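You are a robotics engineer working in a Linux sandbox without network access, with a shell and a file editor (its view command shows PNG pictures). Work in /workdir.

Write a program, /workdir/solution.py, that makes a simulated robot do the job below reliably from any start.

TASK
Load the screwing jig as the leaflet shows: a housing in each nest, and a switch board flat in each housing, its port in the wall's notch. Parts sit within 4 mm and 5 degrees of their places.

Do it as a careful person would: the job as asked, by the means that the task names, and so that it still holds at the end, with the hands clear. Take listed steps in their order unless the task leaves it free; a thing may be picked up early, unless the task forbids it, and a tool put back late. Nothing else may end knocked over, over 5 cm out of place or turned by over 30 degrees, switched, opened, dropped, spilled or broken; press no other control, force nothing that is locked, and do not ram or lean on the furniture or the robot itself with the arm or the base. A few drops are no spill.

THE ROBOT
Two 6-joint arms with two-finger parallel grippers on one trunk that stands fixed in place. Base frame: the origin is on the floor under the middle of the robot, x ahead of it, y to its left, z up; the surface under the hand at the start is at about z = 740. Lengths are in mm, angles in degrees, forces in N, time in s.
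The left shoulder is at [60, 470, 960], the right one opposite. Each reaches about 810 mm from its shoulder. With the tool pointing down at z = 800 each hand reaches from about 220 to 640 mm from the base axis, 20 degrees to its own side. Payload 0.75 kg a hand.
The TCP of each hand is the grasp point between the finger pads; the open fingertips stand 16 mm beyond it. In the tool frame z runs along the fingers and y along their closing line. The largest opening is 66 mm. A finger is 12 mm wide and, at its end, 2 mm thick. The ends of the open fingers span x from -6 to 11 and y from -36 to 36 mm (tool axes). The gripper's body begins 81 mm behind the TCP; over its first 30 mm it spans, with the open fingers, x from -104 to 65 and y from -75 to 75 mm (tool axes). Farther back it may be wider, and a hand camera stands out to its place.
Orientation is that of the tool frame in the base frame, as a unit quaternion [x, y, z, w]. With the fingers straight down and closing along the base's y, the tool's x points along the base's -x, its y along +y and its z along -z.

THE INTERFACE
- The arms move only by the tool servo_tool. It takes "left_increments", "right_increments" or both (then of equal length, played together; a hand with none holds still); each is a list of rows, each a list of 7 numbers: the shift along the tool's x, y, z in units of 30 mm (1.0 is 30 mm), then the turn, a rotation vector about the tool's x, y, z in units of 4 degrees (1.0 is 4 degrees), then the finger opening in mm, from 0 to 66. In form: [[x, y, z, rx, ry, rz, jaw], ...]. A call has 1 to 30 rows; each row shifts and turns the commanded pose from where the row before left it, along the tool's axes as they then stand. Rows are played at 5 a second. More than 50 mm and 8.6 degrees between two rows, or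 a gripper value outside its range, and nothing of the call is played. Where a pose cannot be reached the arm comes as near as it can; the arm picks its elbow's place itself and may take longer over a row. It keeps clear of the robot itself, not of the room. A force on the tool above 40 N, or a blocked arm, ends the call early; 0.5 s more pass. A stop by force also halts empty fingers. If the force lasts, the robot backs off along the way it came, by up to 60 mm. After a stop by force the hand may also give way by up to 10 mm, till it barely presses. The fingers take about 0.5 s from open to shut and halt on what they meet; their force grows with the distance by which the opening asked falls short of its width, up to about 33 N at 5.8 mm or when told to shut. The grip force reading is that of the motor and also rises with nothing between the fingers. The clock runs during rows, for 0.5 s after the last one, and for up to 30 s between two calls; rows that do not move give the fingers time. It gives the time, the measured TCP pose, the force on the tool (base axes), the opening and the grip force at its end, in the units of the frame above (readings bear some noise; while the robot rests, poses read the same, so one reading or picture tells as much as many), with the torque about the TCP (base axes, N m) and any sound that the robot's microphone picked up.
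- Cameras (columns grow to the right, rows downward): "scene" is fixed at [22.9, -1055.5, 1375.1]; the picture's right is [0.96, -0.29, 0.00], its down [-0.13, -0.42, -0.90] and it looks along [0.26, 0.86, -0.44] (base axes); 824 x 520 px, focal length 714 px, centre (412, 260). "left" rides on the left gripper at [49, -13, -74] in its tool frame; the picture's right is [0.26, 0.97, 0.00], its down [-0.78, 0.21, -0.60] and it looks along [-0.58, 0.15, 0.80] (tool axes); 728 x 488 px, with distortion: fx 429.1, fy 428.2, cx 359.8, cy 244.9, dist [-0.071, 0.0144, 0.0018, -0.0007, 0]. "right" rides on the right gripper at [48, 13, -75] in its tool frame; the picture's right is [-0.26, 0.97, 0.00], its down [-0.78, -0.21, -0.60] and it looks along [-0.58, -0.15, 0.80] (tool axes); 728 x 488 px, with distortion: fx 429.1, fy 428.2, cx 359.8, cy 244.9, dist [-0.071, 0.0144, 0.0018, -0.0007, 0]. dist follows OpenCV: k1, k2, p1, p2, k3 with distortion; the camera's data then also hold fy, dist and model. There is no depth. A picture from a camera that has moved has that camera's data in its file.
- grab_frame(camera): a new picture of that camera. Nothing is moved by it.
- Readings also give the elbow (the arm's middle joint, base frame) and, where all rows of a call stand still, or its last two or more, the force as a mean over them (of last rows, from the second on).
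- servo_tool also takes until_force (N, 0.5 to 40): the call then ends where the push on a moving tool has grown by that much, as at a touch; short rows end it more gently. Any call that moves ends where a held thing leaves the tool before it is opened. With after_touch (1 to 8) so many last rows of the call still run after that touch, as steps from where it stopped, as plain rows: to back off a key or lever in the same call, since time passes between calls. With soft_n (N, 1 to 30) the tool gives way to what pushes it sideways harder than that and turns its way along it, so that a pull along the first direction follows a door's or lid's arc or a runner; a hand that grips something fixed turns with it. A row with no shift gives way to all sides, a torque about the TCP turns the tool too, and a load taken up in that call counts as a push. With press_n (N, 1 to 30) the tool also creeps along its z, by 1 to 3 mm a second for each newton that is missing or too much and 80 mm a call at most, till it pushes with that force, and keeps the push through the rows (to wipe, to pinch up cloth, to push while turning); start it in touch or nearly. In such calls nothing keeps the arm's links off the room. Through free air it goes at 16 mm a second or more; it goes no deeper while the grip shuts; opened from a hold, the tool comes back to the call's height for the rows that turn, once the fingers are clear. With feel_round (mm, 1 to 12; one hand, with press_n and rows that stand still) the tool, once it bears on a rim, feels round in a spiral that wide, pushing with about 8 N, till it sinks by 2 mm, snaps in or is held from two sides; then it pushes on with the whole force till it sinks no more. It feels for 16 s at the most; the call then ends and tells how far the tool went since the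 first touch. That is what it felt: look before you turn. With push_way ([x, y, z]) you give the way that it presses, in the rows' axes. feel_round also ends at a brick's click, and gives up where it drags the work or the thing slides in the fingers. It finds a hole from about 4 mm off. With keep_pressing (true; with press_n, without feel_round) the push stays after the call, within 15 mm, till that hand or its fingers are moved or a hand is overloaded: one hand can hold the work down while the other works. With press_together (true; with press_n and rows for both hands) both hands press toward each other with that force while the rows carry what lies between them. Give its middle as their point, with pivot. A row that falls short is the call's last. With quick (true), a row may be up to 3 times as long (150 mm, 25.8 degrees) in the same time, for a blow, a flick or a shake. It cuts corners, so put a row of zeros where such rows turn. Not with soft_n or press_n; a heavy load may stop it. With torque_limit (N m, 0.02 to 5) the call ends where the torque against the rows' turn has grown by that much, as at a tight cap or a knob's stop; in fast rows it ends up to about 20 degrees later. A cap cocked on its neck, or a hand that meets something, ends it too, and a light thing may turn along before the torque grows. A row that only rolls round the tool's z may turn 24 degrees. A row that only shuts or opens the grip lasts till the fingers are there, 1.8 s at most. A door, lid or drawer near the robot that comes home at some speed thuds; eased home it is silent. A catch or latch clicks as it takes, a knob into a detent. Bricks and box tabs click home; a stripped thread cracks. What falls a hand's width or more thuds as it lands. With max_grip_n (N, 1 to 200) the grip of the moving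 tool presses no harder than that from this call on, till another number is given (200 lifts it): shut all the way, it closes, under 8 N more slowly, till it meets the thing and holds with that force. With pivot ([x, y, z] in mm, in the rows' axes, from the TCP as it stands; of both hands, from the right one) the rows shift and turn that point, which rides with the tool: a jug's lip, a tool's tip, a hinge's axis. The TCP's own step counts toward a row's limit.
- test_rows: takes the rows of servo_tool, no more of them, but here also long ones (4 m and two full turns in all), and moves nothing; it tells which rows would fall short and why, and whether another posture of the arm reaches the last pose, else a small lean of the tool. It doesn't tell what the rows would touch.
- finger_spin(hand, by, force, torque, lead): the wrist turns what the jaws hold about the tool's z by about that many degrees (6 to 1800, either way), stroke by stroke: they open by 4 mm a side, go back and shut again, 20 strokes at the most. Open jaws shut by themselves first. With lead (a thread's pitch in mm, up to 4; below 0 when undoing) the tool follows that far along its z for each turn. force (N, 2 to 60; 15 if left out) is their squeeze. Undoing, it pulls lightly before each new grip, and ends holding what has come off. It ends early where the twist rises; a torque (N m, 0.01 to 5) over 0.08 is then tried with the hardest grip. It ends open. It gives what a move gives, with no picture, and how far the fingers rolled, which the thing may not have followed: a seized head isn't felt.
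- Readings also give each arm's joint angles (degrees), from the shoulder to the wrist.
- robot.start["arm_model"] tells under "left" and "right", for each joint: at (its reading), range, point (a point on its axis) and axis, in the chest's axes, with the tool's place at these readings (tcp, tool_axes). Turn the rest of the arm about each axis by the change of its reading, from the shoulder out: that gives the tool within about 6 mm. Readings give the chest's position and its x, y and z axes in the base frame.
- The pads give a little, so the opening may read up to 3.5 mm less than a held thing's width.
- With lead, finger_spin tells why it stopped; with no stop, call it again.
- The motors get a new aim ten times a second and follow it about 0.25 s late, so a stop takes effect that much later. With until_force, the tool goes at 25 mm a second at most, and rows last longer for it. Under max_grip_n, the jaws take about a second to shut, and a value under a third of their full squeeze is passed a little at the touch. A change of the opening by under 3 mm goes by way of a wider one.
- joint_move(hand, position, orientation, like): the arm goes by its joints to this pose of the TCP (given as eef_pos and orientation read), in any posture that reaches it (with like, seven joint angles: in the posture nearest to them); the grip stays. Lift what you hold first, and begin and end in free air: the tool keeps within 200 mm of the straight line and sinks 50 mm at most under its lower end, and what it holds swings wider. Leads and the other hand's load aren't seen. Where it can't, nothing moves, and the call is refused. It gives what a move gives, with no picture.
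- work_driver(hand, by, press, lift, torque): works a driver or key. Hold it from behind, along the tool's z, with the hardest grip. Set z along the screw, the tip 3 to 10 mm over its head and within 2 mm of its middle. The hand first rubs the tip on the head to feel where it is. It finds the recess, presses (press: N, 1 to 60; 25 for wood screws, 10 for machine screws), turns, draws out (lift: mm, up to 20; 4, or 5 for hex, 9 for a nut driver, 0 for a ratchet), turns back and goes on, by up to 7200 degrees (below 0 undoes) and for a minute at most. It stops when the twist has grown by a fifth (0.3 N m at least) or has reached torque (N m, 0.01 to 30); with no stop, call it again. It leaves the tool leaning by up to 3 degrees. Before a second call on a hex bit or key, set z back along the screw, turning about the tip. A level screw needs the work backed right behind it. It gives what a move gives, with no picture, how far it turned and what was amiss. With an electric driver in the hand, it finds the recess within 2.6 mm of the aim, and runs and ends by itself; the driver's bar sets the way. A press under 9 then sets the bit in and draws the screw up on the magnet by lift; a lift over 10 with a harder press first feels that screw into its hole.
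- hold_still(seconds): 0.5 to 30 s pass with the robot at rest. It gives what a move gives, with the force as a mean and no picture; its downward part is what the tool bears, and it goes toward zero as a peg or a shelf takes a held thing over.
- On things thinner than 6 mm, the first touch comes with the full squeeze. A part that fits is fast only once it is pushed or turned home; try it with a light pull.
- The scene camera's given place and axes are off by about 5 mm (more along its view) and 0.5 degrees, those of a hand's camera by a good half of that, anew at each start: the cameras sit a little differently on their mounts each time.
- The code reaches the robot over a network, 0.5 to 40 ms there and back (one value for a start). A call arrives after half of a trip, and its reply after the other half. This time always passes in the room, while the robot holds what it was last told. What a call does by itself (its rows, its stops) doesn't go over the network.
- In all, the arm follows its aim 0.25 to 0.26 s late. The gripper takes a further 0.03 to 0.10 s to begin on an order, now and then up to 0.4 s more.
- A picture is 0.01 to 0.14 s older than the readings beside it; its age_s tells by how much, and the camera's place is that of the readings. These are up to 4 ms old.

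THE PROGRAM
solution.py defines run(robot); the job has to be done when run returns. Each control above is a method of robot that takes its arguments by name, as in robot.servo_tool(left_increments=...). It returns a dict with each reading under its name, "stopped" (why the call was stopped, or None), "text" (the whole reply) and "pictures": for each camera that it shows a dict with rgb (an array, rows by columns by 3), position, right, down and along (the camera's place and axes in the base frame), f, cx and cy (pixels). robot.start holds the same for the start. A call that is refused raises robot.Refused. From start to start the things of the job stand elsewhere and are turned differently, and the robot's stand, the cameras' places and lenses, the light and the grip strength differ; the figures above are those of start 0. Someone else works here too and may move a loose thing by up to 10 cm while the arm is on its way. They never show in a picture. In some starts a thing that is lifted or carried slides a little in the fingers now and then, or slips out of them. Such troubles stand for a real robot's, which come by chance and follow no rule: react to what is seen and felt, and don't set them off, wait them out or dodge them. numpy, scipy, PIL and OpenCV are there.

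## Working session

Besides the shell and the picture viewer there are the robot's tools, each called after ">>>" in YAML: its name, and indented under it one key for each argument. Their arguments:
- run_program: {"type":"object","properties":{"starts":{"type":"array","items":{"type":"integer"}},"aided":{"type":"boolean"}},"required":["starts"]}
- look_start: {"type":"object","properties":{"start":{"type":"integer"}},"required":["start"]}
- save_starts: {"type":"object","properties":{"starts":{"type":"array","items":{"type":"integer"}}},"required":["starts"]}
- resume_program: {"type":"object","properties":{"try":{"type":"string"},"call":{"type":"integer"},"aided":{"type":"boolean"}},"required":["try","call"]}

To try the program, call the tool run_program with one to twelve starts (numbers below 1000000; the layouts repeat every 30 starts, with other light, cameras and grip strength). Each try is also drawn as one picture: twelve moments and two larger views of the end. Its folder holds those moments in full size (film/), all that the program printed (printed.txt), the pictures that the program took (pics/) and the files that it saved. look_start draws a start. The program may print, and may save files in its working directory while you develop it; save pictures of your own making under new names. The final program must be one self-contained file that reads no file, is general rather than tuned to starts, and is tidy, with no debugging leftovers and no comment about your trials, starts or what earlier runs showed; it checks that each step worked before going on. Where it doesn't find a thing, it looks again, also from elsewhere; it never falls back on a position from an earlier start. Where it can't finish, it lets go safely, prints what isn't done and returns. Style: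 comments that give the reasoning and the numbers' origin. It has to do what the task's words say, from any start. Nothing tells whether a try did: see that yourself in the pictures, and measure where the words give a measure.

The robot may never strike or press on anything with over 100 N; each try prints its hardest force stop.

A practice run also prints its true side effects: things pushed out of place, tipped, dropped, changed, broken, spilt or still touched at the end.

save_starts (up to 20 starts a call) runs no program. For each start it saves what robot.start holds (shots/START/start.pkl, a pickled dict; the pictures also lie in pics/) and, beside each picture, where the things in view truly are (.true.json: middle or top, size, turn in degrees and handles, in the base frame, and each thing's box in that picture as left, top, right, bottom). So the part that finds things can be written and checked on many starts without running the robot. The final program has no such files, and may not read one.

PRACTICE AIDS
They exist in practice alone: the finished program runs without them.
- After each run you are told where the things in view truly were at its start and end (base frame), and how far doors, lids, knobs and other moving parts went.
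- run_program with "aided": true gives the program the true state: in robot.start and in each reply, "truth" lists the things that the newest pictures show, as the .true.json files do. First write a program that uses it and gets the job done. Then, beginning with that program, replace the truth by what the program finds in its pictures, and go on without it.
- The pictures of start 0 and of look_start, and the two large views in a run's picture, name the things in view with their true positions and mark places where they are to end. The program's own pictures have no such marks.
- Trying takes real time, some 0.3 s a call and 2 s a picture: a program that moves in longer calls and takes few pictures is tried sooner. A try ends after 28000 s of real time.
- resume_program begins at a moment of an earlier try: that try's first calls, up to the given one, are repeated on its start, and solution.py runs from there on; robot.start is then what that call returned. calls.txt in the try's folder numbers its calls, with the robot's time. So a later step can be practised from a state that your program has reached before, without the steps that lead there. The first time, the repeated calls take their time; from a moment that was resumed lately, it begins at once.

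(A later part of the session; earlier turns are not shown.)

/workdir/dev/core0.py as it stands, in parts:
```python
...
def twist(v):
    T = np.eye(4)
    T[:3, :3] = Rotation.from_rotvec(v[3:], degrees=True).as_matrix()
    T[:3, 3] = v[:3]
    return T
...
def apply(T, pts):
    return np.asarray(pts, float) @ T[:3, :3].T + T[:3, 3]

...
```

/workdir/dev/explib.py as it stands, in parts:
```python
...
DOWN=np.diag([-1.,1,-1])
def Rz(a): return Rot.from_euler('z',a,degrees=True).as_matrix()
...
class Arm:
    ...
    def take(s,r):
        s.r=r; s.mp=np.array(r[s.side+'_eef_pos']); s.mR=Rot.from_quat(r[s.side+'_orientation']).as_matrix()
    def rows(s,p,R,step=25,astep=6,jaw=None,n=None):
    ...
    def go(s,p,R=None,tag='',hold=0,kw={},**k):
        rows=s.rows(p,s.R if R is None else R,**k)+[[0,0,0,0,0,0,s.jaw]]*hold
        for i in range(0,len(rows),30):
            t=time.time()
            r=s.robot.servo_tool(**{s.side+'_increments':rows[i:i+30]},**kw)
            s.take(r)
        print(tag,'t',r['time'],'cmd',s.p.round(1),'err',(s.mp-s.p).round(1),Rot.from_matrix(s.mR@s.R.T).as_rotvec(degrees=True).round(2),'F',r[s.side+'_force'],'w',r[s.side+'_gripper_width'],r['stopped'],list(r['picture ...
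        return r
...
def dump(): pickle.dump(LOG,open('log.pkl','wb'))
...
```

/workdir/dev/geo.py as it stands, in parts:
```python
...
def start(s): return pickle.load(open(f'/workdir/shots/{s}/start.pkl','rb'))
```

View /workdir/start0/pics/000_scene.png

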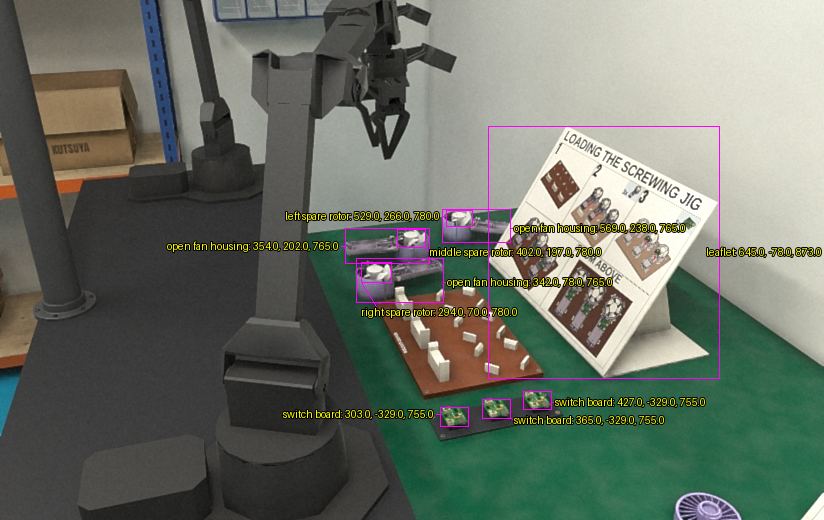

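```bash
cd /workdir; cat dev/mont.py dev/crop.py; ls v2 v3; python3 - <<'E'
import pickle
for k in 'hjb':
    p,T=pickle.load(open(f'dev/{k}_fit.pkl','rb')); print(k,{a:round(b,2) for a,b in p.items()})
E
cat shots/0/pics/*scene*.true.json | head -c 3000; python3 dev/mont.py /tmp/m.png 2 v2/*38* v2/*39*
```

```text
import sys
from PIL import Image
# mont.py out ncol files... (hand pictures are turned upright)
out,nc=sys.argv[1],int(sys.argv[2]); fs=sys.argv[3:]
ims=[Image.open(f).convert('RGB') for f in fs]
ims=[i.rotate(180) if i.size==(728,488) else i for i in ims]
w=max(i.size[0] for i in ims);h=max(i.size[1] for i in ims)
W=Image.new('RGB',(w*nc,h*((len(ims)+nc-1)//nc)))
for i,im in enumerate(ims): W.paste(im,((i%nc)*w,(i//nc)*h))
W.save(out)
import sys, cv2, numpy as np
# crop.py out ncol scale file:x0,y0,w,h ...   (coordinates in the upright picture; ticks every 10 px)
out,nc,sc=sys.argv[1],int(sys.argv[2]),int(sys.argv[3]); T=[]
for a in sys.argv[4:]:
    f,b=a.split(':'); x,y,w,h=map(int,b.split(','))
    im=cv2.imread(f)
    if im.shape[:2]==(488,728): im=im[::-1,::-1]
    c=cv2.resize(np.ascontiguousarray(im[y:y+h,x:x+w]),None,fx=sc,fy=sc,interpolation=cv2.INTER_CUBIC)
    for u in range((x+19)//20*20,x+w,20):
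        X=int((u-x+.5)*sc); cv2.line(c,(X,0),(X,6),(0,255,255),1); cv2.putText(c,str(u),(X-12,18),0,.35,(0,255,255),1)
    for v in range((y+19)//20*20,y+h,20):
        Y=int((v-y+.5)*sc); cv2.line(c,(0,Y),(6,Y),(0,255,255),1); cv2.putText(c,str(v),(8,Y+4),0,.35,(0,255,255),1)
    T.append(c)
H=max(t.shape[0] for t in T);W=max(t.shape[1] for t in T)
O=np.zeros((H*((len(T)+nc-1)//nc),W*nc,3),np.uint8)
for i,t in enumerate(T): O[i//nc*H:i//nc*H+t.shape[0],i%nc*W:i%nc*W+t.shape[1]]=t
cv2.imwrite(out,O)
v2:
0.png
1.png
10.png
11.png
12.png
13.png
14.png
15.png
16.png
17.png
18.png
19.png
2.png
20.png
21.png
22.png
23.png
24.png
25.png
26.png
27.png
28.png
29.png
3.png
30.png
31.png
32.png
33.png
34.png
35.png
36.png
37.png
38.png
39.png
4.png
5.png
6.png
7.png
8.png
9.png

v3:
0.png
1.png
10.png
11.png
12.png
13.png
14.png
15.png
16.png
17.png
18.png
19.png
2.png
20.png
21.png
22.png
23.png
24.png
25.png
26.png
27.png
28.png
29.png
3.png
30.png
31.png
32.png
33.png
34.png
35.png
36.png
37.png
38.png
39.png
4.png
40.png
41.png
42.png
43.png
44.png
45.png
46.png
47.png
48.png
49.png
5.png
50.png
51.png
52.png
53.png
54.png
55.png
6.png
7.png
8.png
9.png
h {'R': 34.06, 'Rb': 32.81, 'zb': 5.12, 'R0': 30.08, 'zt': 38, 'zr': 45.54, 'W': 20.67, 'Wb': 19.5, 'zl': 30.0, 'zf': 26.4, 'Wf': 16.09, 'xe': -125.3, 'xt': -127.97, 'yt': 11.41, 'ztab': 37.56, 'n0': -52.52, 'n1': -42.92, 'zn': 34.08, 'hub': 14.3, 'zh': 51.76, 'xrf': -38.45, 'xrr': -68.47, 'zrib': 35.92, 'bx0': -43.73, 'by0': 1.44, 'bx1': -63.14, 'by1': -5.38, 'zboss': 32.93, 'rb': 2.68, 'rh': 0.79, 'sx': -14.7, 'sy': 27.1, 'zs': 37.2, 'Rn': 33.28, 'Ri': 29.0, 'zi': 37.0, 'plx0': -37.64, 'plx1': -31.42, 'ply0': 22.15, 'ply1': 26.45, 'plz0': 33.26, 'plz1': 39.48, 'prx0': -38.57, 'prx1': -30.36, 'pry0': -26.55, 'pry1': -22.22, 'prz0':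 33.24, 'prz1': 39.33}
j {'X': 92.68, 'Y': 138.61, 't': 9.6, 'pitch': 90, 'cx': 46.02, 'r0': 33.88, 'r1': 39.75, 'L': 10.04, 'h0': 9.17, 'h1': 13.01, 'rt': 36.86, 's0': -61.62, 's1': -47.87, 'so': 27.41, 'si': 21.3, 'st': 24.47, 'sz': 22.27, 'e0': 29.36, 'e1': 33.47, 'sx': 87.06, 'sy': 133.05, 'sr': 3.22}
b {'X': 13.75, 'Y': 15.7, 't': 0.55, 'h0x': 9.76, 'h0y': 2.9, 'h1x': -9.78, 'h1y': -3.99, 'ro': 2.4, 'ri': 1.13, 'lx0': -10.63, 'lx1': -1.16, 'ly0': 9.32, 'ly1': 15.0, 'zs': 5.03, 'rx0': -13.04, 'rx1': -5.53, 'ry0': -15.65, 'ry1': -10.01, 'ux0': 1.92, 'ux1': 10.02, 'uy0': -18.49, 'uy1': -10.37, 'uz': 4.47, 'ub': 2.11, 'ox0': -1.29, 'ox1': 7.15, 'oy0': -6.52, 'oy1': -3.51, 'oz': 2.06, 'c0x0': 3.71, 'c0x1': 8.97, 'c0y0': 6.86, 'c0y1': 13.56, 'c0z': 1.22, 'c1x0': 2.62, 'c1x1': 6.06, 'c1y0': -0.91, 'c1y1': 2.7, 'c1z': 1.87, 'c2x0': -12.13, 'c2x1': -8.34, 'c2y0': 0.99, 'c2y1': 6.74, 'c2z': 1.11}
{"time_s": 0.0, "things": [{"name": "open fan housing", "centre": [342.0, 78.0, 765.0], "size": [78.0, 167.0, 50.0], "yaw": 99.0, "tilt": 0, "foot_top_z": [740.0, 790.0], "box": [356, 258, 443, 302]}, {"name": "switch board", "centre": [303.0, -329.0, 755.0], "size": [35.0, 28.0, 9.0], "yaw": -90.0, "tilt": 0, "foot_top_z": [751.0, 760.0], "box": [440, 407, 468, 426]}, {"name": "open fan housing", "centre": [354.0, 202.0, 765.0], "size": [78.0, 167.0, 50.0], "yaw": -96.0, "tilt": 0, "foot_top_z": [740.0, 790.0], "box": [345, 228, 429, 263]}, {"name": "switch board", "centre": [365.0, -329.0, 755.0], "size": [35.0, 28.0, 9.0], "yaw": -90.0, "tilt": 0, "foot_top_z": [751.0, 760.0], "box": [482, 399, 510, 418]}, {"name": "open fan housing", "centre": [569.0, 238.0, 765.0], "size": [78.0, 167.0, 50.0], "yaw": 55.0, "tilt": 0, "foot_top_z": [740.0, 790.0], "box": [442, 209, 510, 242]}, {"name":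 "switch board", "centre": [427.0, -329.0, 755.0], "size": [35.0, 28.0, 9.0], "yaw": -90.0, "tilt": 0, "foot_top_z": [751.0, 760.0], "box": [523, 391, 551, 409]}, {"name": "right spare rotor", "centre": [294.0, 70.0, 780.0], "moves": "turns", "axis": [0.0, 0.0, 1.0], "pivot": [294.0, 70.0, 780.0], "now": 0.0, "shut_open": [0.0, 360.0], "box": [361, 262, 391, 282]}, {"name": "middle spare rotor", "centre": [402.0, 197.0, 780.0], "moves": "turns", "axis": [0.0, 0.0, 1.0], "pivot": [402.0, 197.0, 780.0], "now": -0.0, "shut_open": [0.0, 360.0], "box": [397, 229, 425, 247]}, {"name": "left spare rotor", "centre": [529.0, 266.0, 780.0], "moves": "turns", "axis": [0.0, 0.0, 1.0], "pivot": [529.0, 266.0, 780.0], "now": -0.0, "shut_open": [0.0, 360.0], "box": [446, 210, 472, 226]}, {"name": "leaflet", "centre": [645.0, -78.0, 873.0], "size": [420.0, 193.0, 265.0], "yaw": -88.0, "tilt": 0, "foot_top_z": [740.0, 1005.0], "box": [488, 126, 719, 378]}]}
```

View /tmp/m.png

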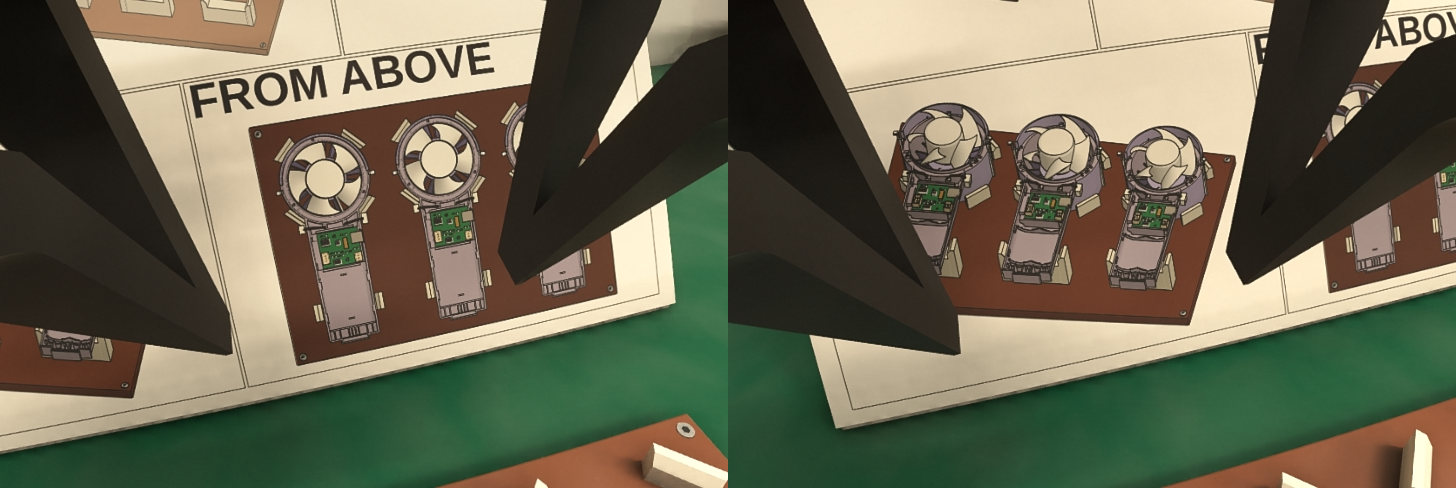

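```bash
cd /workdir; python3 dev/mont.py /tmp/m1.png 2 v2/1.png v2/4.png v2/8.png v2/12.png; python3 dev/mont.py /tmp/m2.png 2 v2/16.png v2/19.png v2/22.png v2/28.png
```

```text
(no output)
```

View /tmp/m1.png

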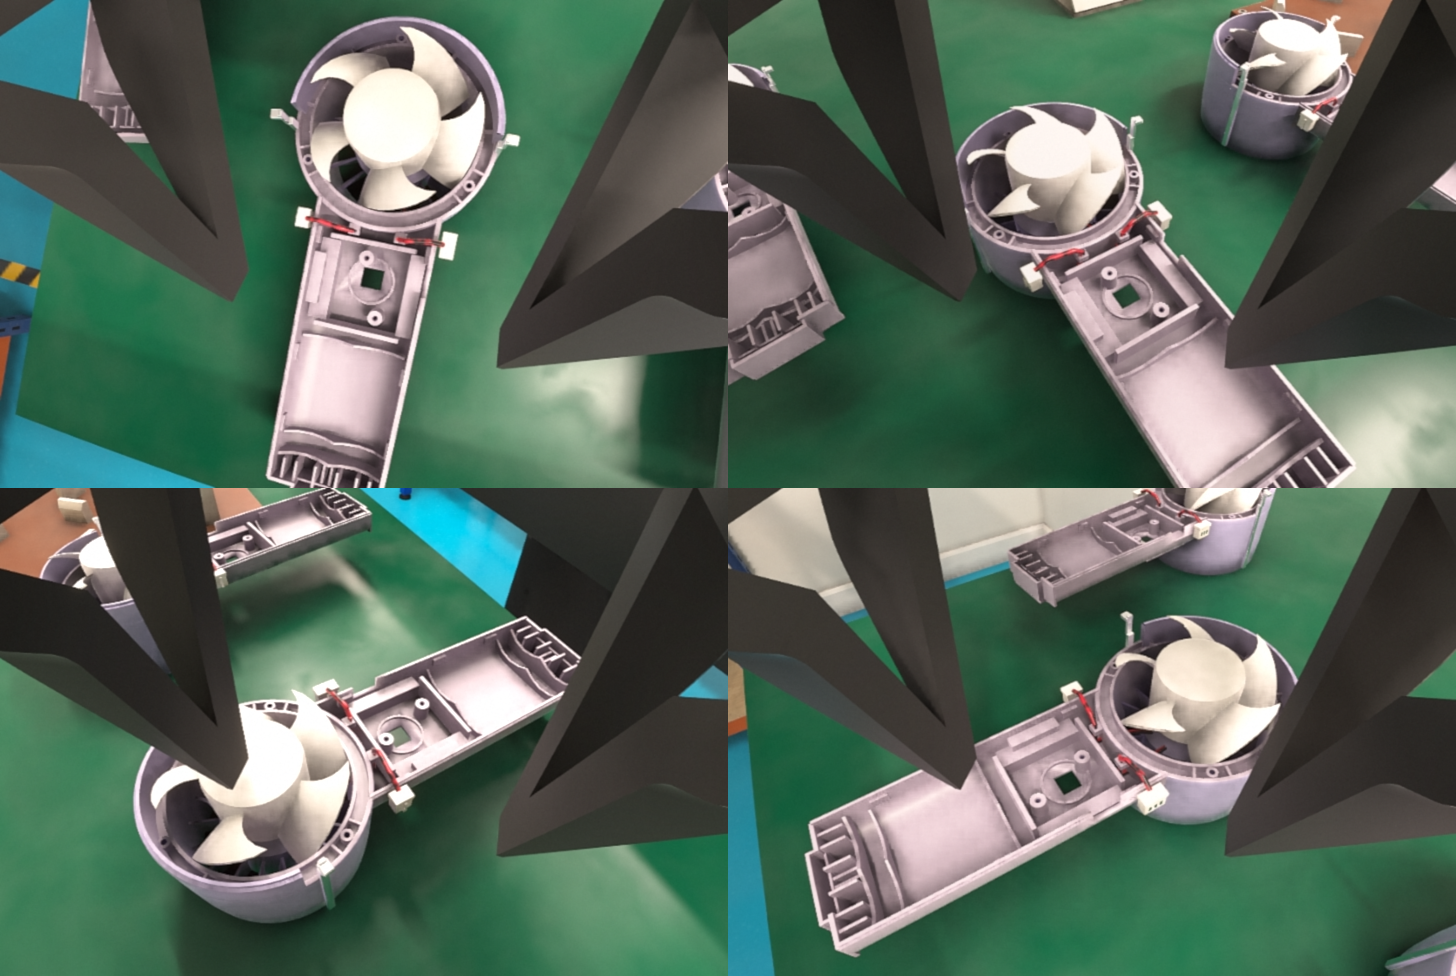

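View /tmp/m2.png

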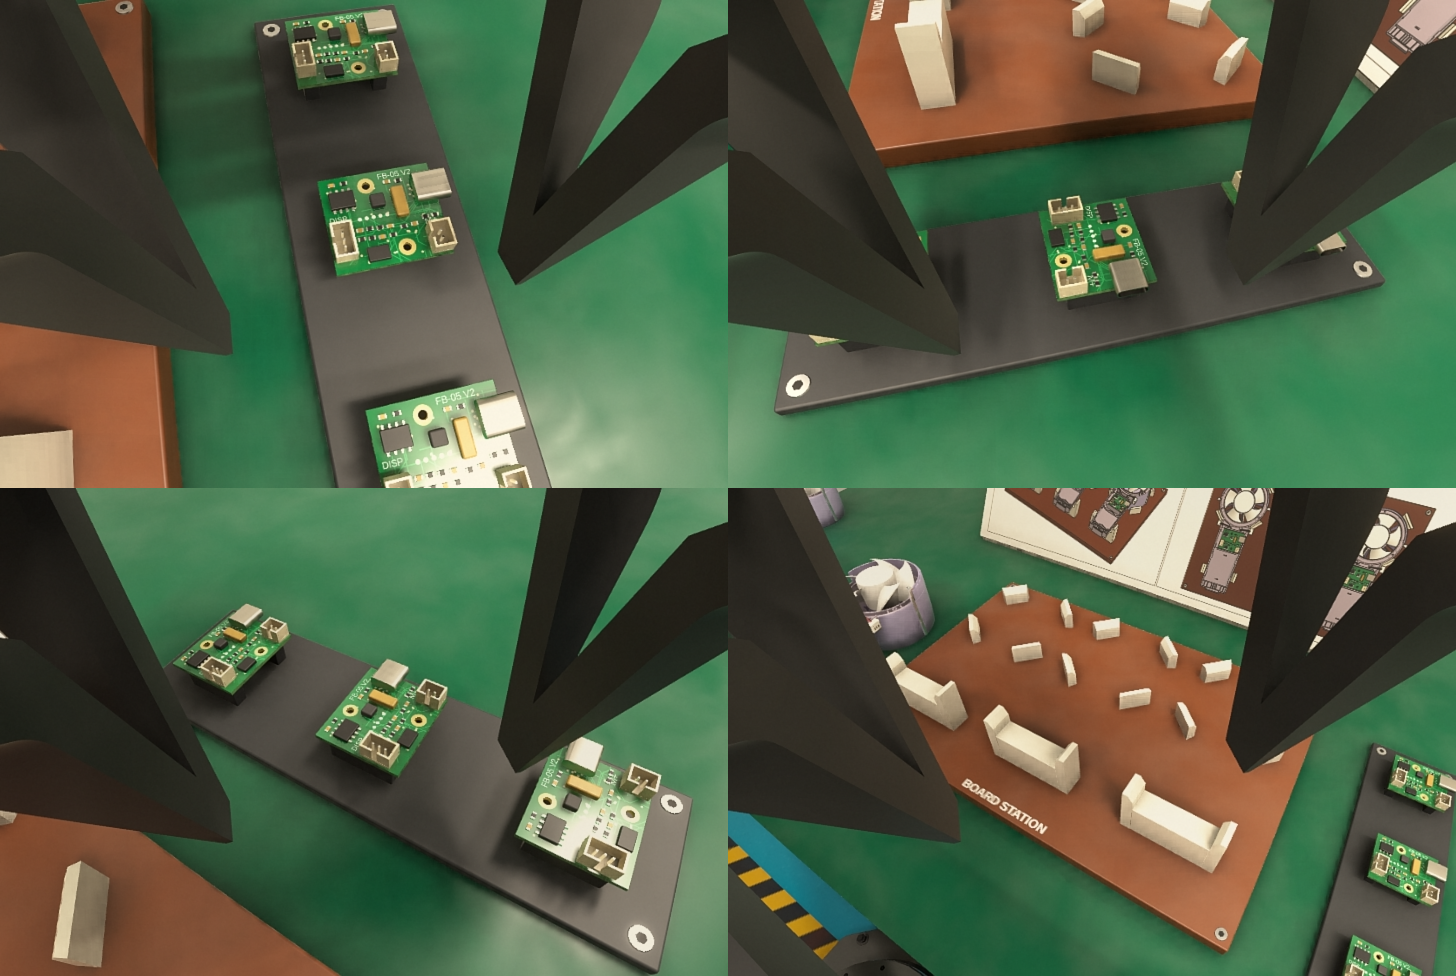

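```bash
cd /workdir; cat > dev/lay.py <<'E'
import json,glob,cv2,numpy as np
def things(s):
    T={}
    for f in glob.glob(f'/workdir/shots/{s}/pics/*.true.json'):
        for t in json.load(open(f))['things']: T[(t['name'],tuple(t['centre']))]=t
    return list(T.values())
if __name__=='__main__':
  O=[]
  for s in range(30):
    im=np.full((230,330,3),255,np.uint8)
    P=lambda p:(int(165-p[1]/3),int(275-p[0]/3))
    def rect(c,a,x0,x1,y0,y1,col):
        a=np.radians(a);R=np.array([[np.cos(a),-np.sin(a)],[np.sin(a),np.cos(a)]])
        cv2.polylines(im,[np.array([P(np.array(c[:2])+R@q) for q in [(x0,y0),(x1,y0),(x1,y1),(x0,y1)]])],True,col,1,cv2.LINE_AA)
    cv2.line(im,P((190,500)),P((190,-500)),(0,0,0))
    for y,c in((470,(255,200,200)),(-470,(200,200,255))): cv2.circle(im,P((60,y)),596//3,c)
    B=sorted(t['centre'] for t in things(s) if t['name']=='switch board')
    for t in things(s):
        if t['name']=='switch board': rect(t['centre'],0,-14,14,-16,16,(0,150,0))
        if t['name']=='leaflet': rect(t['centre'],t['yaw'],-210,210,-96,96,(0,0,0))
        if t['name']=='open fan housing':
            a=t['yaw']+90; d=np.array(t['centre'][:2])+48.5*np.array([np.cos(np.radians(a)),np.sin(np.radians(a))])
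            rect(d,a,-128,-28,-21,21,(200,0,200)); cv2.circle(im,P(d),12,(200,0,200),1,cv2.LINE_AA)
    if len(B)==3: rect(np.array(B[1][:2])+(10,200),0,-93,93,-139,139,(0,80,160))
    cv2.putText(im,str(s),(3,14),0,.5,(0,0,0)); im[:,-1]=0; im[-1]=0
    O.append(im)
  cv2.imwrite('/tmp/m0.png',np.vstack([np.hstack(O[i:i+5]) for i in range(0,30,5)]))
E
python3 dev/lay.py
```

```text
(no output)
```

View /tmp/m0.png

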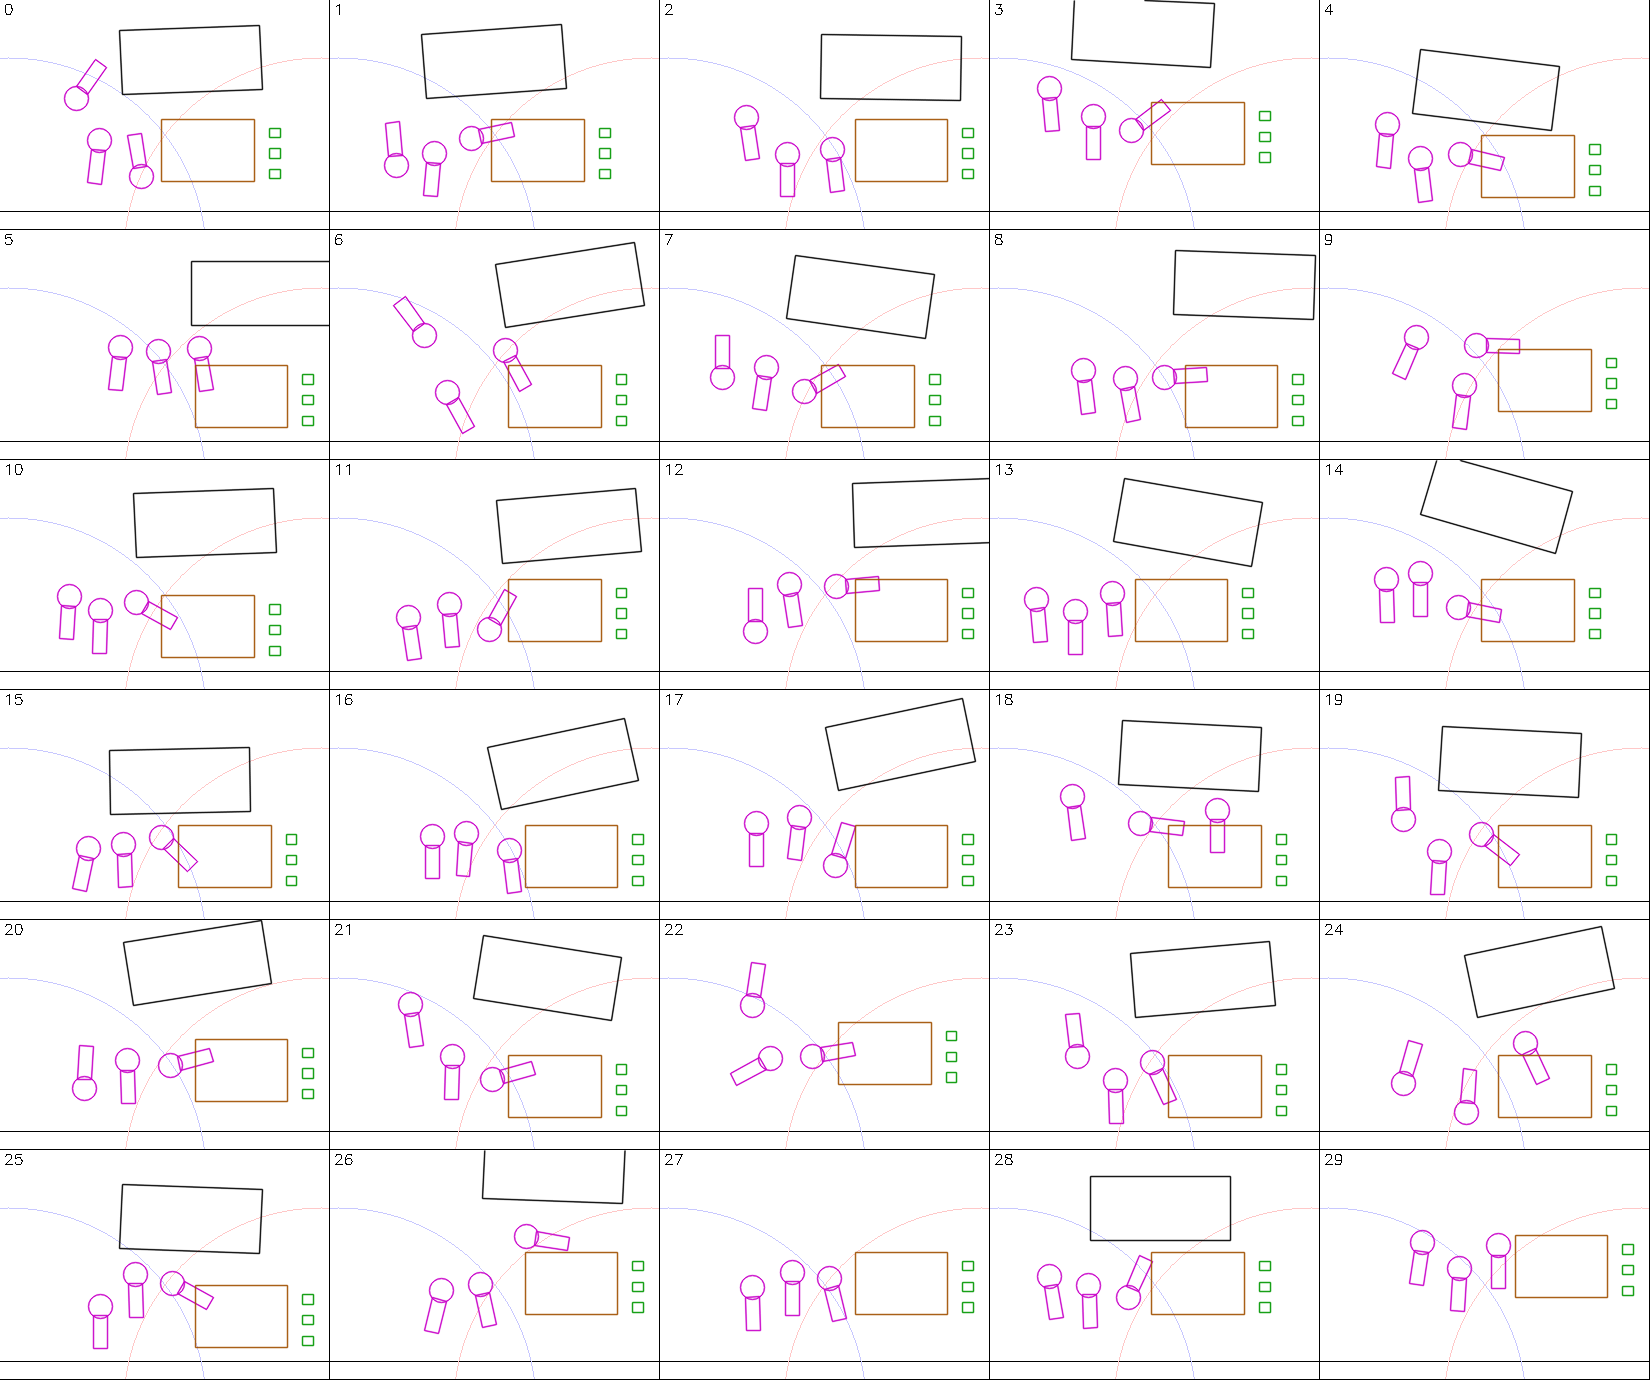

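```bash
cd /workdir; python3 - <<'E'
import pickle
d=pickle.load(open('shots/0/start.pkl','rb'))
print([k for k in d]); 
import pprint; pprint.pprint(d['arm_model']['right'],width=200)
print({k:v for k,v in d['pictures']['right'].items() if k!='rgb'})
E
cat dev/e4.py | head -40; head -c 1500 runs/007*/printed.txt
```

```text
['stopped', 'text', 'time', 'left_eef_pos', 'left_orientation', 'left_force', 'left_wrist_torque', 'left_gripper_width', 'left_gripper_force', 'left_joint angles', 'left_elbow', 'right_eef_pos', 'right_orientation', 'right_force', 'right_wrist_torque', 'right_gripper_width', 'right_gripper_force', 'right_joint angles', 'right_elbow', 'chest position', 'chest axes', 'pictures', 'arm_model']
{'at': [61.71, 24.42, 0.0, 55.48, 0.03, 101.32, 61.28],
 'axis': [[0.0, 0.0, 1.0], [-0.8806, 0.4739, 0.0], [0.0, 0.0, 0.0], [-0.8806, 0.4739, 0.0], [0.4666, 0.8669, 0.1755], [-0.8806, 0.4738, 0.0006], [-0.0105, -0.0183, -0.9998]],
 'point': [[60.0, -470.0, -48.1], [60.0, -470.0, 0.0], [60.0, -470.0, 0.0], [144.5, -313.0, 248.5], [237.8, -139.7, 283.6], [284.4, -53.0, 301.2], [283.3, -54.9, 196.5]],
 'range': [[-175.0, 175.0], [-104.0, 70.0], [0.0, 0.0], [2.0, 178.0], [-175.0, 175.0], [-105.0, 126.0], [-175.0, 175.0]],
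 'slides': [False, False, False, False, False, False, False],
 'tcp': [282.4, -56.6, 101.5],
 'tool_axes': [[-0.9999, -0.0068, 0.0099], [-0.007, 0.9998, -0.0183], [-0.0097, -0.0183, -0.9998]]}
{'position': array([ 234. ,  -43. , 1135.6]), 'right': array([ 0.25  ,  0.9681, -0.0203]), 'down': array([ 0.7838, -0.19  ,  0.5913]), 'along': array([ 0.5686, -0.1637, -0.8062]), 'f': 429.1, 'cx': 359.8, 'cy': 244.9, 'fy': 428.2, 'dist': array([-0.071 ,  0.0144,  0.0018, -0.0007,  0.    ]), 'model': 'radial', 'age_s': 0.078}
def land(a,c,pre,n,tag):
    rows=[]
    for p,k in pre: rows+=a.rows(c+np.array(p),a.R,n=k)
    rows+=a.rows(c,a.R,n=n)
    r=a.robot.servo_tool(**{a.side+'_increments':rows}); a.take(r)
    return np.r_[a.mp-a.p,Rot.from_matrix(a.mR@a.R.T).as_rotvec(degrees=True)]
def run(robot):
    np.set_printoptions(suppress=True,linewidth=200)
    a=Arm(robot,'right')
    rng=np.random.default_rng(0)
    for P in ([350,-130,850],[300,-320,850]):
        a.go(P,Rz(90)@DOWN,'r',jaw=10); P=np.array(P,float)
        u=P-[60,-470,0];u[2]=0;u/=np.linalg.norm(u); t=np.array([-u[1],u[0],0]); z=np.array([0,0,1.])
        for name,pre,n in [('v1',[(15*z,2)],1),('v3',[(15*z,2)],3),('lat1',[(15*z+12*t,2),(15*z,2)],1),('lat3',[(15*z+12*t,2),(15*z,2)],3),('lat8',[(15*z+12*t,2),(15*z,2)],8),('diag3',[(15*z+12*t,2)],3),('rad3',[(20*z+12*t-10*u,2),(12*z,2)],3)]:
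            E=np.array([land(a,P+rng.uniform(-1,1,3),pre,n,name) for i in range(7)])
            print(name,'mean',E[1:].mean(0).round(2),'sd',E[1:].std(0).round(2),'first',E[0].round(1))
==> runs/007_start0/printed.txt <==
r t 3.6 cmd [ 350. -130.  850.] err [0.5 3.8 6.7] [ 0.57 -0.24 -0.32] F [0.6, 0.9, 3.5] w 9.9 None [] 1.5
v1 mean [ 0.22  2.29  3.91  0.39 -0.09 -0.16] sd [0.4  0.84 1.48 0.07 0.07 0.  ] first [-0.2  3.1  5.9  0.5 -0.2 -0.2]
v3 mean [ 0.35  2.54  5.57  0.49 -0.24 -0.16] sd [0.31 0.58 0.55 0.05 0.07 0.  ] first [ 0.9  2.2  4.   0.5 -0.2 -0.2]
lat1 mean [-0.32  3.69  6.95  0.57 -0.3  -0.27] sd [0.53 0.38 0.53 0.08 0.06 0.08] first [-0.2  4.4  6.5  0.6 -0.3 -0.3]
lat3 mean [ 0.68  3.72  6.17  0.57 -0.32 -0.22] sd [0.4  0.51 0.73 0.09 0.05 0.08] first [ 0.3  4.7  6.5  0.6 -0.3 -0.2]
lat8 mean [ 1.23  3.45  5.29  0.57 -0.32 -0.14] sd [0.36 0.44 0.69 0.07 0.05 0.04] first [ 1.   3.4  6.5  0.5 -0.3 -0.2]
diag3 mean [ 0.22  3.1   3.02  0.42 -0.26 -0.16] sd [0.64 0.44 0.51 0.06 0.06 0.  ] first [ 0.9  2.5  2.   0.2 -0.1 -0.2]
rad3 mean [-0.49  1.9   3.76  0.39 -0.23 -0.16] sd [0.46 0.3  0.52 0.1  0.1  0.  ] first [-2.4  0.3  2.4  0.1  0.1 -0.2]
r t 94.3 cmd [ 300. -320.  850.] err [-1.   2.3 -1.7] [ 0.32  0.32 -0.16] F [5.3, 6.0, -2.9] w 9.9 None [] 0.9
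v1 mean [ 1.6   2.17  2.21  0.81 -0.49 -0.08] sd [0.67 0.48 0.22 0.   0.   0.08] first [ 0.9  2.8  3.2  0.8 -0.5 -0.2]
v3 mean [ 1.58  2.47  2.56  0.8  -0.47  0.  ] sd [0.51 0.4  0.62 0.03 0.03 0.  ] first [ 1.8  2.9  2.1  0.8 -0.5  0. ]
lat1 mean [ 1.13  3.6   3.26  0.81 -0.49 -0.11] sd [0.36 0.44 0.79 0.   0.   0.04] first [ 0.1  3.5  2.7  0.8 -0.5 -0.2]
lat3 mean [ 1.42  3.5   2.99  0.81 -0.49 -0.16] sd [0.32 0.29 0.5  0.   0.   0. 
==> runs/007_start1/printed.txt <==
r t 3.6 cmd [ 350. -130.  850.] err [-3.7  3.9  0.5] [-0.08  0.24 -0.16] F [4.7, 7.2, -1.1] w 9.8 None [] 1.4
v1 mean [-0.6   2.54  4.46  0.41 -0.24  0.  ] sd [0.74 0.62 1.03 0.08 0.08 0.  ] first [-1.5  3.2  4.6  0.2 -0.1  0. ]
v3 mean [-0.27  2.84  6.22  0.54 -0.38  0.  ] sd [0.52 0.61 0.91 0.09 0.09 0.  ] first [ 0.5  2.2  5.1  0.5 -0.3  0. ]
lat1 mean [-0.1   3.58  7.45  0.62 -0.46 -0.05] sd [0.59 0.39 0.36 0.04 0.04 0.08] first [-1.6  2.9  6.8  0.6 -0.4 -0.2]
lat3 mean [ 0.68  3.62  6.56  0.62 -0.46 -0.05] sd [0.7  0.48 0.45 0.04 0.04 0.08] first [ 0.   3.   6.3  0.6 -0.4 -0.2]
lat8 mean [ 1.03  3.69  6.19  0.61 -0.45 -0.03] sd [0.27 0.28 0.93 0.04 0.04 0.06] first [-0.4  3.7  6.4  0.4 -0.2  0. ]
diag3 mean [ 0.22  3.39  4.61  0.54 -0.38 -0.12] sd [0.36 0.73 0.66 0.08 0.08 0.04] first [ 1.1  2.2  3.3  0.4 -0.2 -0.1]
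rad3 mean [-1.37  1.89  3.71  0.32 -0.16 -0.08] sd [0.52 0.74 1.12 0.1  0.1  0.08] first [-1.1  2.4  4.6  0.4 -0.2  0. ]
r t 92.8 cmd [ 300. -320.  850.] err [-1.9  4.6 -5.6] [ 0.41  0.08 -0.16] F [5.7, 4.9, -2.2] w 9.8 None [] 1.1
v1 mean [ 1.25  2.97  2.28  0.85 -0.5   0.  ] sd [0.58 0.79 1.09 0.1  0.09 0.  ] first [-2.3  3.7  0.8  0.6 -0.3  0. ]
v3 mean [ 1.81  2.41  3.28  0.89 -0.54  0.  ] sd [0.55 0.52 0.47 0.05 0.04 0.  ] first [ 1.5  2.9  3.1  0.9 -0.6  0. ]
lat1 mean [ 1.35  3.83  3.87  0.9  -0.55 -0.05] sd [0.68 1.   0.62 0.03 0.03 0.08] first [ 1.   2.4  2.2  0.9 -0.6  0. ]
lat3 mean [ 1.55  3.45  2.71  1.   -0.57 -0.11] sd [0.42 0.41 0.5  0.08 0.  
```

```bash
cd /workdir; cat > dev/e5.py <<'E'
def run(robot):
    a=Arm(robot,'right'); rng=np.random.default_rng(0); L=[]
    for P in ([340,-120,860],[330,-330,860]):
        a.go(P,Rz(90)@DOWN,'r',jaw=10); P=np.array(P,float); R0=a.R.copy()
        for leg in range(9):
            goal=P+rng.uniform(-12,12,3); R=Rot.from_rotvec(rng.uniform(-3,3,3),degrees=True).as_matrix()@R0
            p0=a.p.copy(); rv=Rot.from_matrix(R@a.R.T).as_rotvec(); Ra=a.R.copy(); n=[3,6,14][leg%3]
            for k in range(1,n+1):
                r=robot.servo_tool(right_increments=a.rows(p0+(goal-p0)*k/n,Rot.from_rotvec(rv*k/n).as_matrix()@Ra,n=1)); a.take(r)
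                L.append((a.p.copy(),a.R.copy(),a.mp.copy(),a.mR.copy(),r['right_joint angles'],r['right_force'],r['right_wrist_torque']))
    pickle.dump((robot.start['arm_model']['right'],L),open('log.pkl','wb'))
E
cat dev/explib.py dev/e5.py > solution.py
```

```text
(no output)
```

>>> run_program:
  starts: [3,4]
  aided: true

```text
start 3: the program ran to its end; ended at 106 s after 140 calls; force stops 0; side effects: none; picture: runs/008_start3/film.png
truly, at the start (base frame, mm): open fan housing middle [463.0, 31.0, 765.0], turned 36.0 degrees; switch board middle [353.0, -329.0, 755.0], turned -90.0 degrees; open fan housing middle [426.0, 185.0, 765.0], turned -90.0 degrees; switch board middle [415.0, -329.0, 755.0], turned -90.0 degrees; open fan housing middle [510.0, 314.0, 765.0], turned -86.0 degrees; switch board middle [477.0, -329.0, 755.0], turned -90.0 degrees; middle spare rotor middle [475.0, 186.0, 780.0], turned to -0.0 degrees (shut 0.0, open 360.0); left spare rotor middle [559.0, 318.0, 780.0], turned to -0.0 degrees (shut 0.0, open 360.0); right spare rotor middle [434.0, 71.0, 780.0], turned to 0.0 degrees (shut 0.0, open 360.0); leaflet middle [730.0, 37.0, 873.0], turned -93.0 degrees
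truly, at the end (base frame, mm): open fan housing middle [463.0, 31.0, 765.0], turned 36.0 degrees; switch board middle [353.0, -329.0, 755.0], turned -90.0 degrees; open fan housing middle [426.0, 185.0, 765.0], turned -90.0 degrees; switch board middle [415.0, -329.0, 755.0], turned -90.0 degrees; open fan housing middle [510.0, 314.0, 765.0], turned -86.0 degrees; switch board middle [477.0, -329.0, 755.0], turned -90.0 degrees; middle spare rotor middle [475.0, 186.0, 780.0], turned to -0.0 degrees (shut 0.0, open 360.0); left spare rotor middle [559.0, 318.0, 780.0], turned to -0.0 degrees (shut 0.0, open 360.0); handle cover middle [425.0, -595.0, 749.0], turned -87.0 degrees; right spare rotor middle [434.0, 71.0, 780.0], turned to 0.0 degrees (shut 0.0, open 360.0); round guard middle [568.0, -580.0, 754.0], turned -90.0 degrees; front shell middle [501.0, -690.0, 759.0], turned -90.0 degrees; leaflet middle [730.0, 37.0, 873.0], turned -93.0 degrees
truly, parts that move: middle spare rotor turns from 0 (shut) to 360 (open) degrees: -0 at the start, -0 to -0 on the way, -0 at the end; left spare rotor turns from 0 (shut) to 360 (open) degrees: -0 at the start, -0 to -0 on the way, -0 at the end; right spare rotor turns from 0 (shut) to 360 (open) degrees: 0 at the start, 0 to 0 on the way, 0 at the end
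r t 3.6 cmd [ 340. -120.  860.] err [0.8 3.9 5.9] [ 0.73 -0.41  0.  ] F [0.1, 0.7, 4.4] w 9.2 None [] 2.0
r t 55.7 cmd [ 330. -330.  860.] err [-3.5  4.3 -1.9] [ 0.49  0.65 -0.4 ] F [6.6, 4.3, -3.1] w 9.2 None [] 1.1

start 4: the program ran to its end; ended at 106 s after 140 calls; force stops 0; side effects: none; picture: runs/008_start4/film.png
truly, at the start (base frame, mm): open fan housing middle [351.0, 25.0, 765.0], turned -13.0 degrees; switch board middle [253.0, -329.0, 755.0], turned -90.0 degrees; open fan housing middle [300.0, 188.0, 765.0], turned -83.0 degrees; switch board middle [315.0, -329.0, 755.0], turned -90.0 degrees; open fan housing middle [402.0, 297.0, 765.0], turned -95.0 degrees; switch board middle [377.0, -329.0, 755.0], turned -90.0 degrees; middle spare rotor middle [348.0, 194.0, 780.0], turned to -0.0 degrees (shut 0.0, open 360.0); right spare rotor middle [362.0, 72.0, 780.0], turned to -0.0 degrees (shut 0.0, open 360.0); left spare rotor middle [451.0, 293.0, 780.0], turned to -0.0 degrees (shut 0.0, open 360.0); leaflet middle [555.0, -3.0, 873.0], turned -97.0 degrees
truly, at the end (base frame, mm): open fan housing middle [351.0, 25.0, 765.0], turned -13.0 degrees; switch board middle [253.0, -329.0, 755.0], turned -90.0 degrees; open fan housing middle [300.0, 188.0, 765.0], turned -83.0 degrees; switch board middle [315.0, -329.0, 755.0], turned -90.0 degrees; open fan housing middle [402.0, 297.0, 765.0], turned -95.0 degrees; switch board middle [377.0, -329.0, 755.0], turned -90.0 degrees; handle cover middle [325.0, -595.0, 749.0], turned -87.0 degrees; middle spare rotor middle [348.0, 194.0, 780.0], turned to -0.0 degrees (shut 0.0, open 360.0); round guard middle [468.0, -580.0, 754.0], turned -90.0 degrees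; left spare rotor middle [451.0, 293.0, 780.0], turned to -0.0 degrees (shut 0.0, open 360.0); right spare rotor middle [362.0, 72.0, 780.0], turned to -0.0 degrees (shut 0.0, open 360.0); leaflet middle [555.0, -3.0, 873.0], turned -97.0 degrees; front shell middle [401.0, -690.0, 759.0], turned -90.0 degrees
truly, parts that move: middle spare rotor turns from 0 (shut) to 360 (open) degrees: -0 at the start, -0 to -0 on the way, -0 at the end; right spare rotor turns from 0 (shut) to 360 (open) degrees: -0 at the start, -0 to -0 on the way, -0 at the end; left spare rotor turns from 0 (shut) to 360 (open) degrees: -0 at the start, -0 to -0 on the way, -0 at the end
r t 3.6 cmd [ 340. -120.  860.] err [-1.2  4.6  6. ] [ 0.65 -0.49  0.  ] F [1.0, 0.5, 2.9] w 9.6 None [] 1.8
r t 56.2 cmd [ 330. -330.  860.] err [-0.6  2.4 -1.2] [ 0.49  0.49 -0.32] F [7.2, 5.2, -1.6] w 9.6 None [] 1.2
```

```bash
cd /workdir/dev; cat > an5.py <<'E'
from core0 import *
import pickle
import matplotlib; matplotlib.use('Agg'); import matplotlib.pyplot as plt
def jac(M,q):
    T=np.eye(4);ax=[];pt=[]
    for a,p,at,qq in zip(M['axis'],M['point'],M['at'],q):
        if not any(a): continue
        a=np.array(a);p=np.array(p)+[0,0,960]; ax.append(T[:3,:3]@a); pt.append(apply(T,p))
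        S=twist(np.r_[0,0,0,a*(qq-at)]); S[:3,3]=p-S[:3,:3]@p; T=T@S
    tcp=apply(T,np.array(M['tcp'])+[0,0,960])
    return np.array([np.r_[np.radians(np.cross(a,tcp-p)),a] for a,p in zip(ax,pt)]).T
fig,A=plt.subplots(6,2,figsize=(17,12))
for c,s in enumerate((3,4)):
    M,L=pickle.load(open(f'../runs/008_start{s}/log.pkl','rb'))
    lag=[];dq=[]
    for i,(p,R,mp,mR,q,F,t) in enumerate(L):
        J=jac(M,q); lag.append(np.linalg.solve(J,np.r_[p-mp,Rotation.from_matrix(R@mR.T).as_rotvec(degrees=True)]))
        dq.append(np.linalg.solve(J,np.r_[mp-L[i-1][2],Rotation.from_matrix(mR@L[i-1][3].T).as_rotvec(degrees=True)]))
    lag=np.array(lag);dq=np.array(dq); dq[[0,69]]=0
    for j in range(6):
        A[j,c].plot(lag[:,j],'.-'); A[j,c].bar(range(len(L)),dq[:,j].clip(-1,1),color='r',alpha=.4); A[j,c].grid()
plt.tight_layout(); plt.savefig('/tmp/m0.png',dpi=90)
E
python3 an5.py
```

```text
Traceback (most recent call last):
  File "/workdir/dev/an5.py", line 3, in <module>
    import matplotlib; matplotlib.use('Agg'); import matplotlib.pyplot as plt
    ^^^^^^^^^^^^^^^^^
ModuleNotFoundError: No module named 'matplotlib'
```

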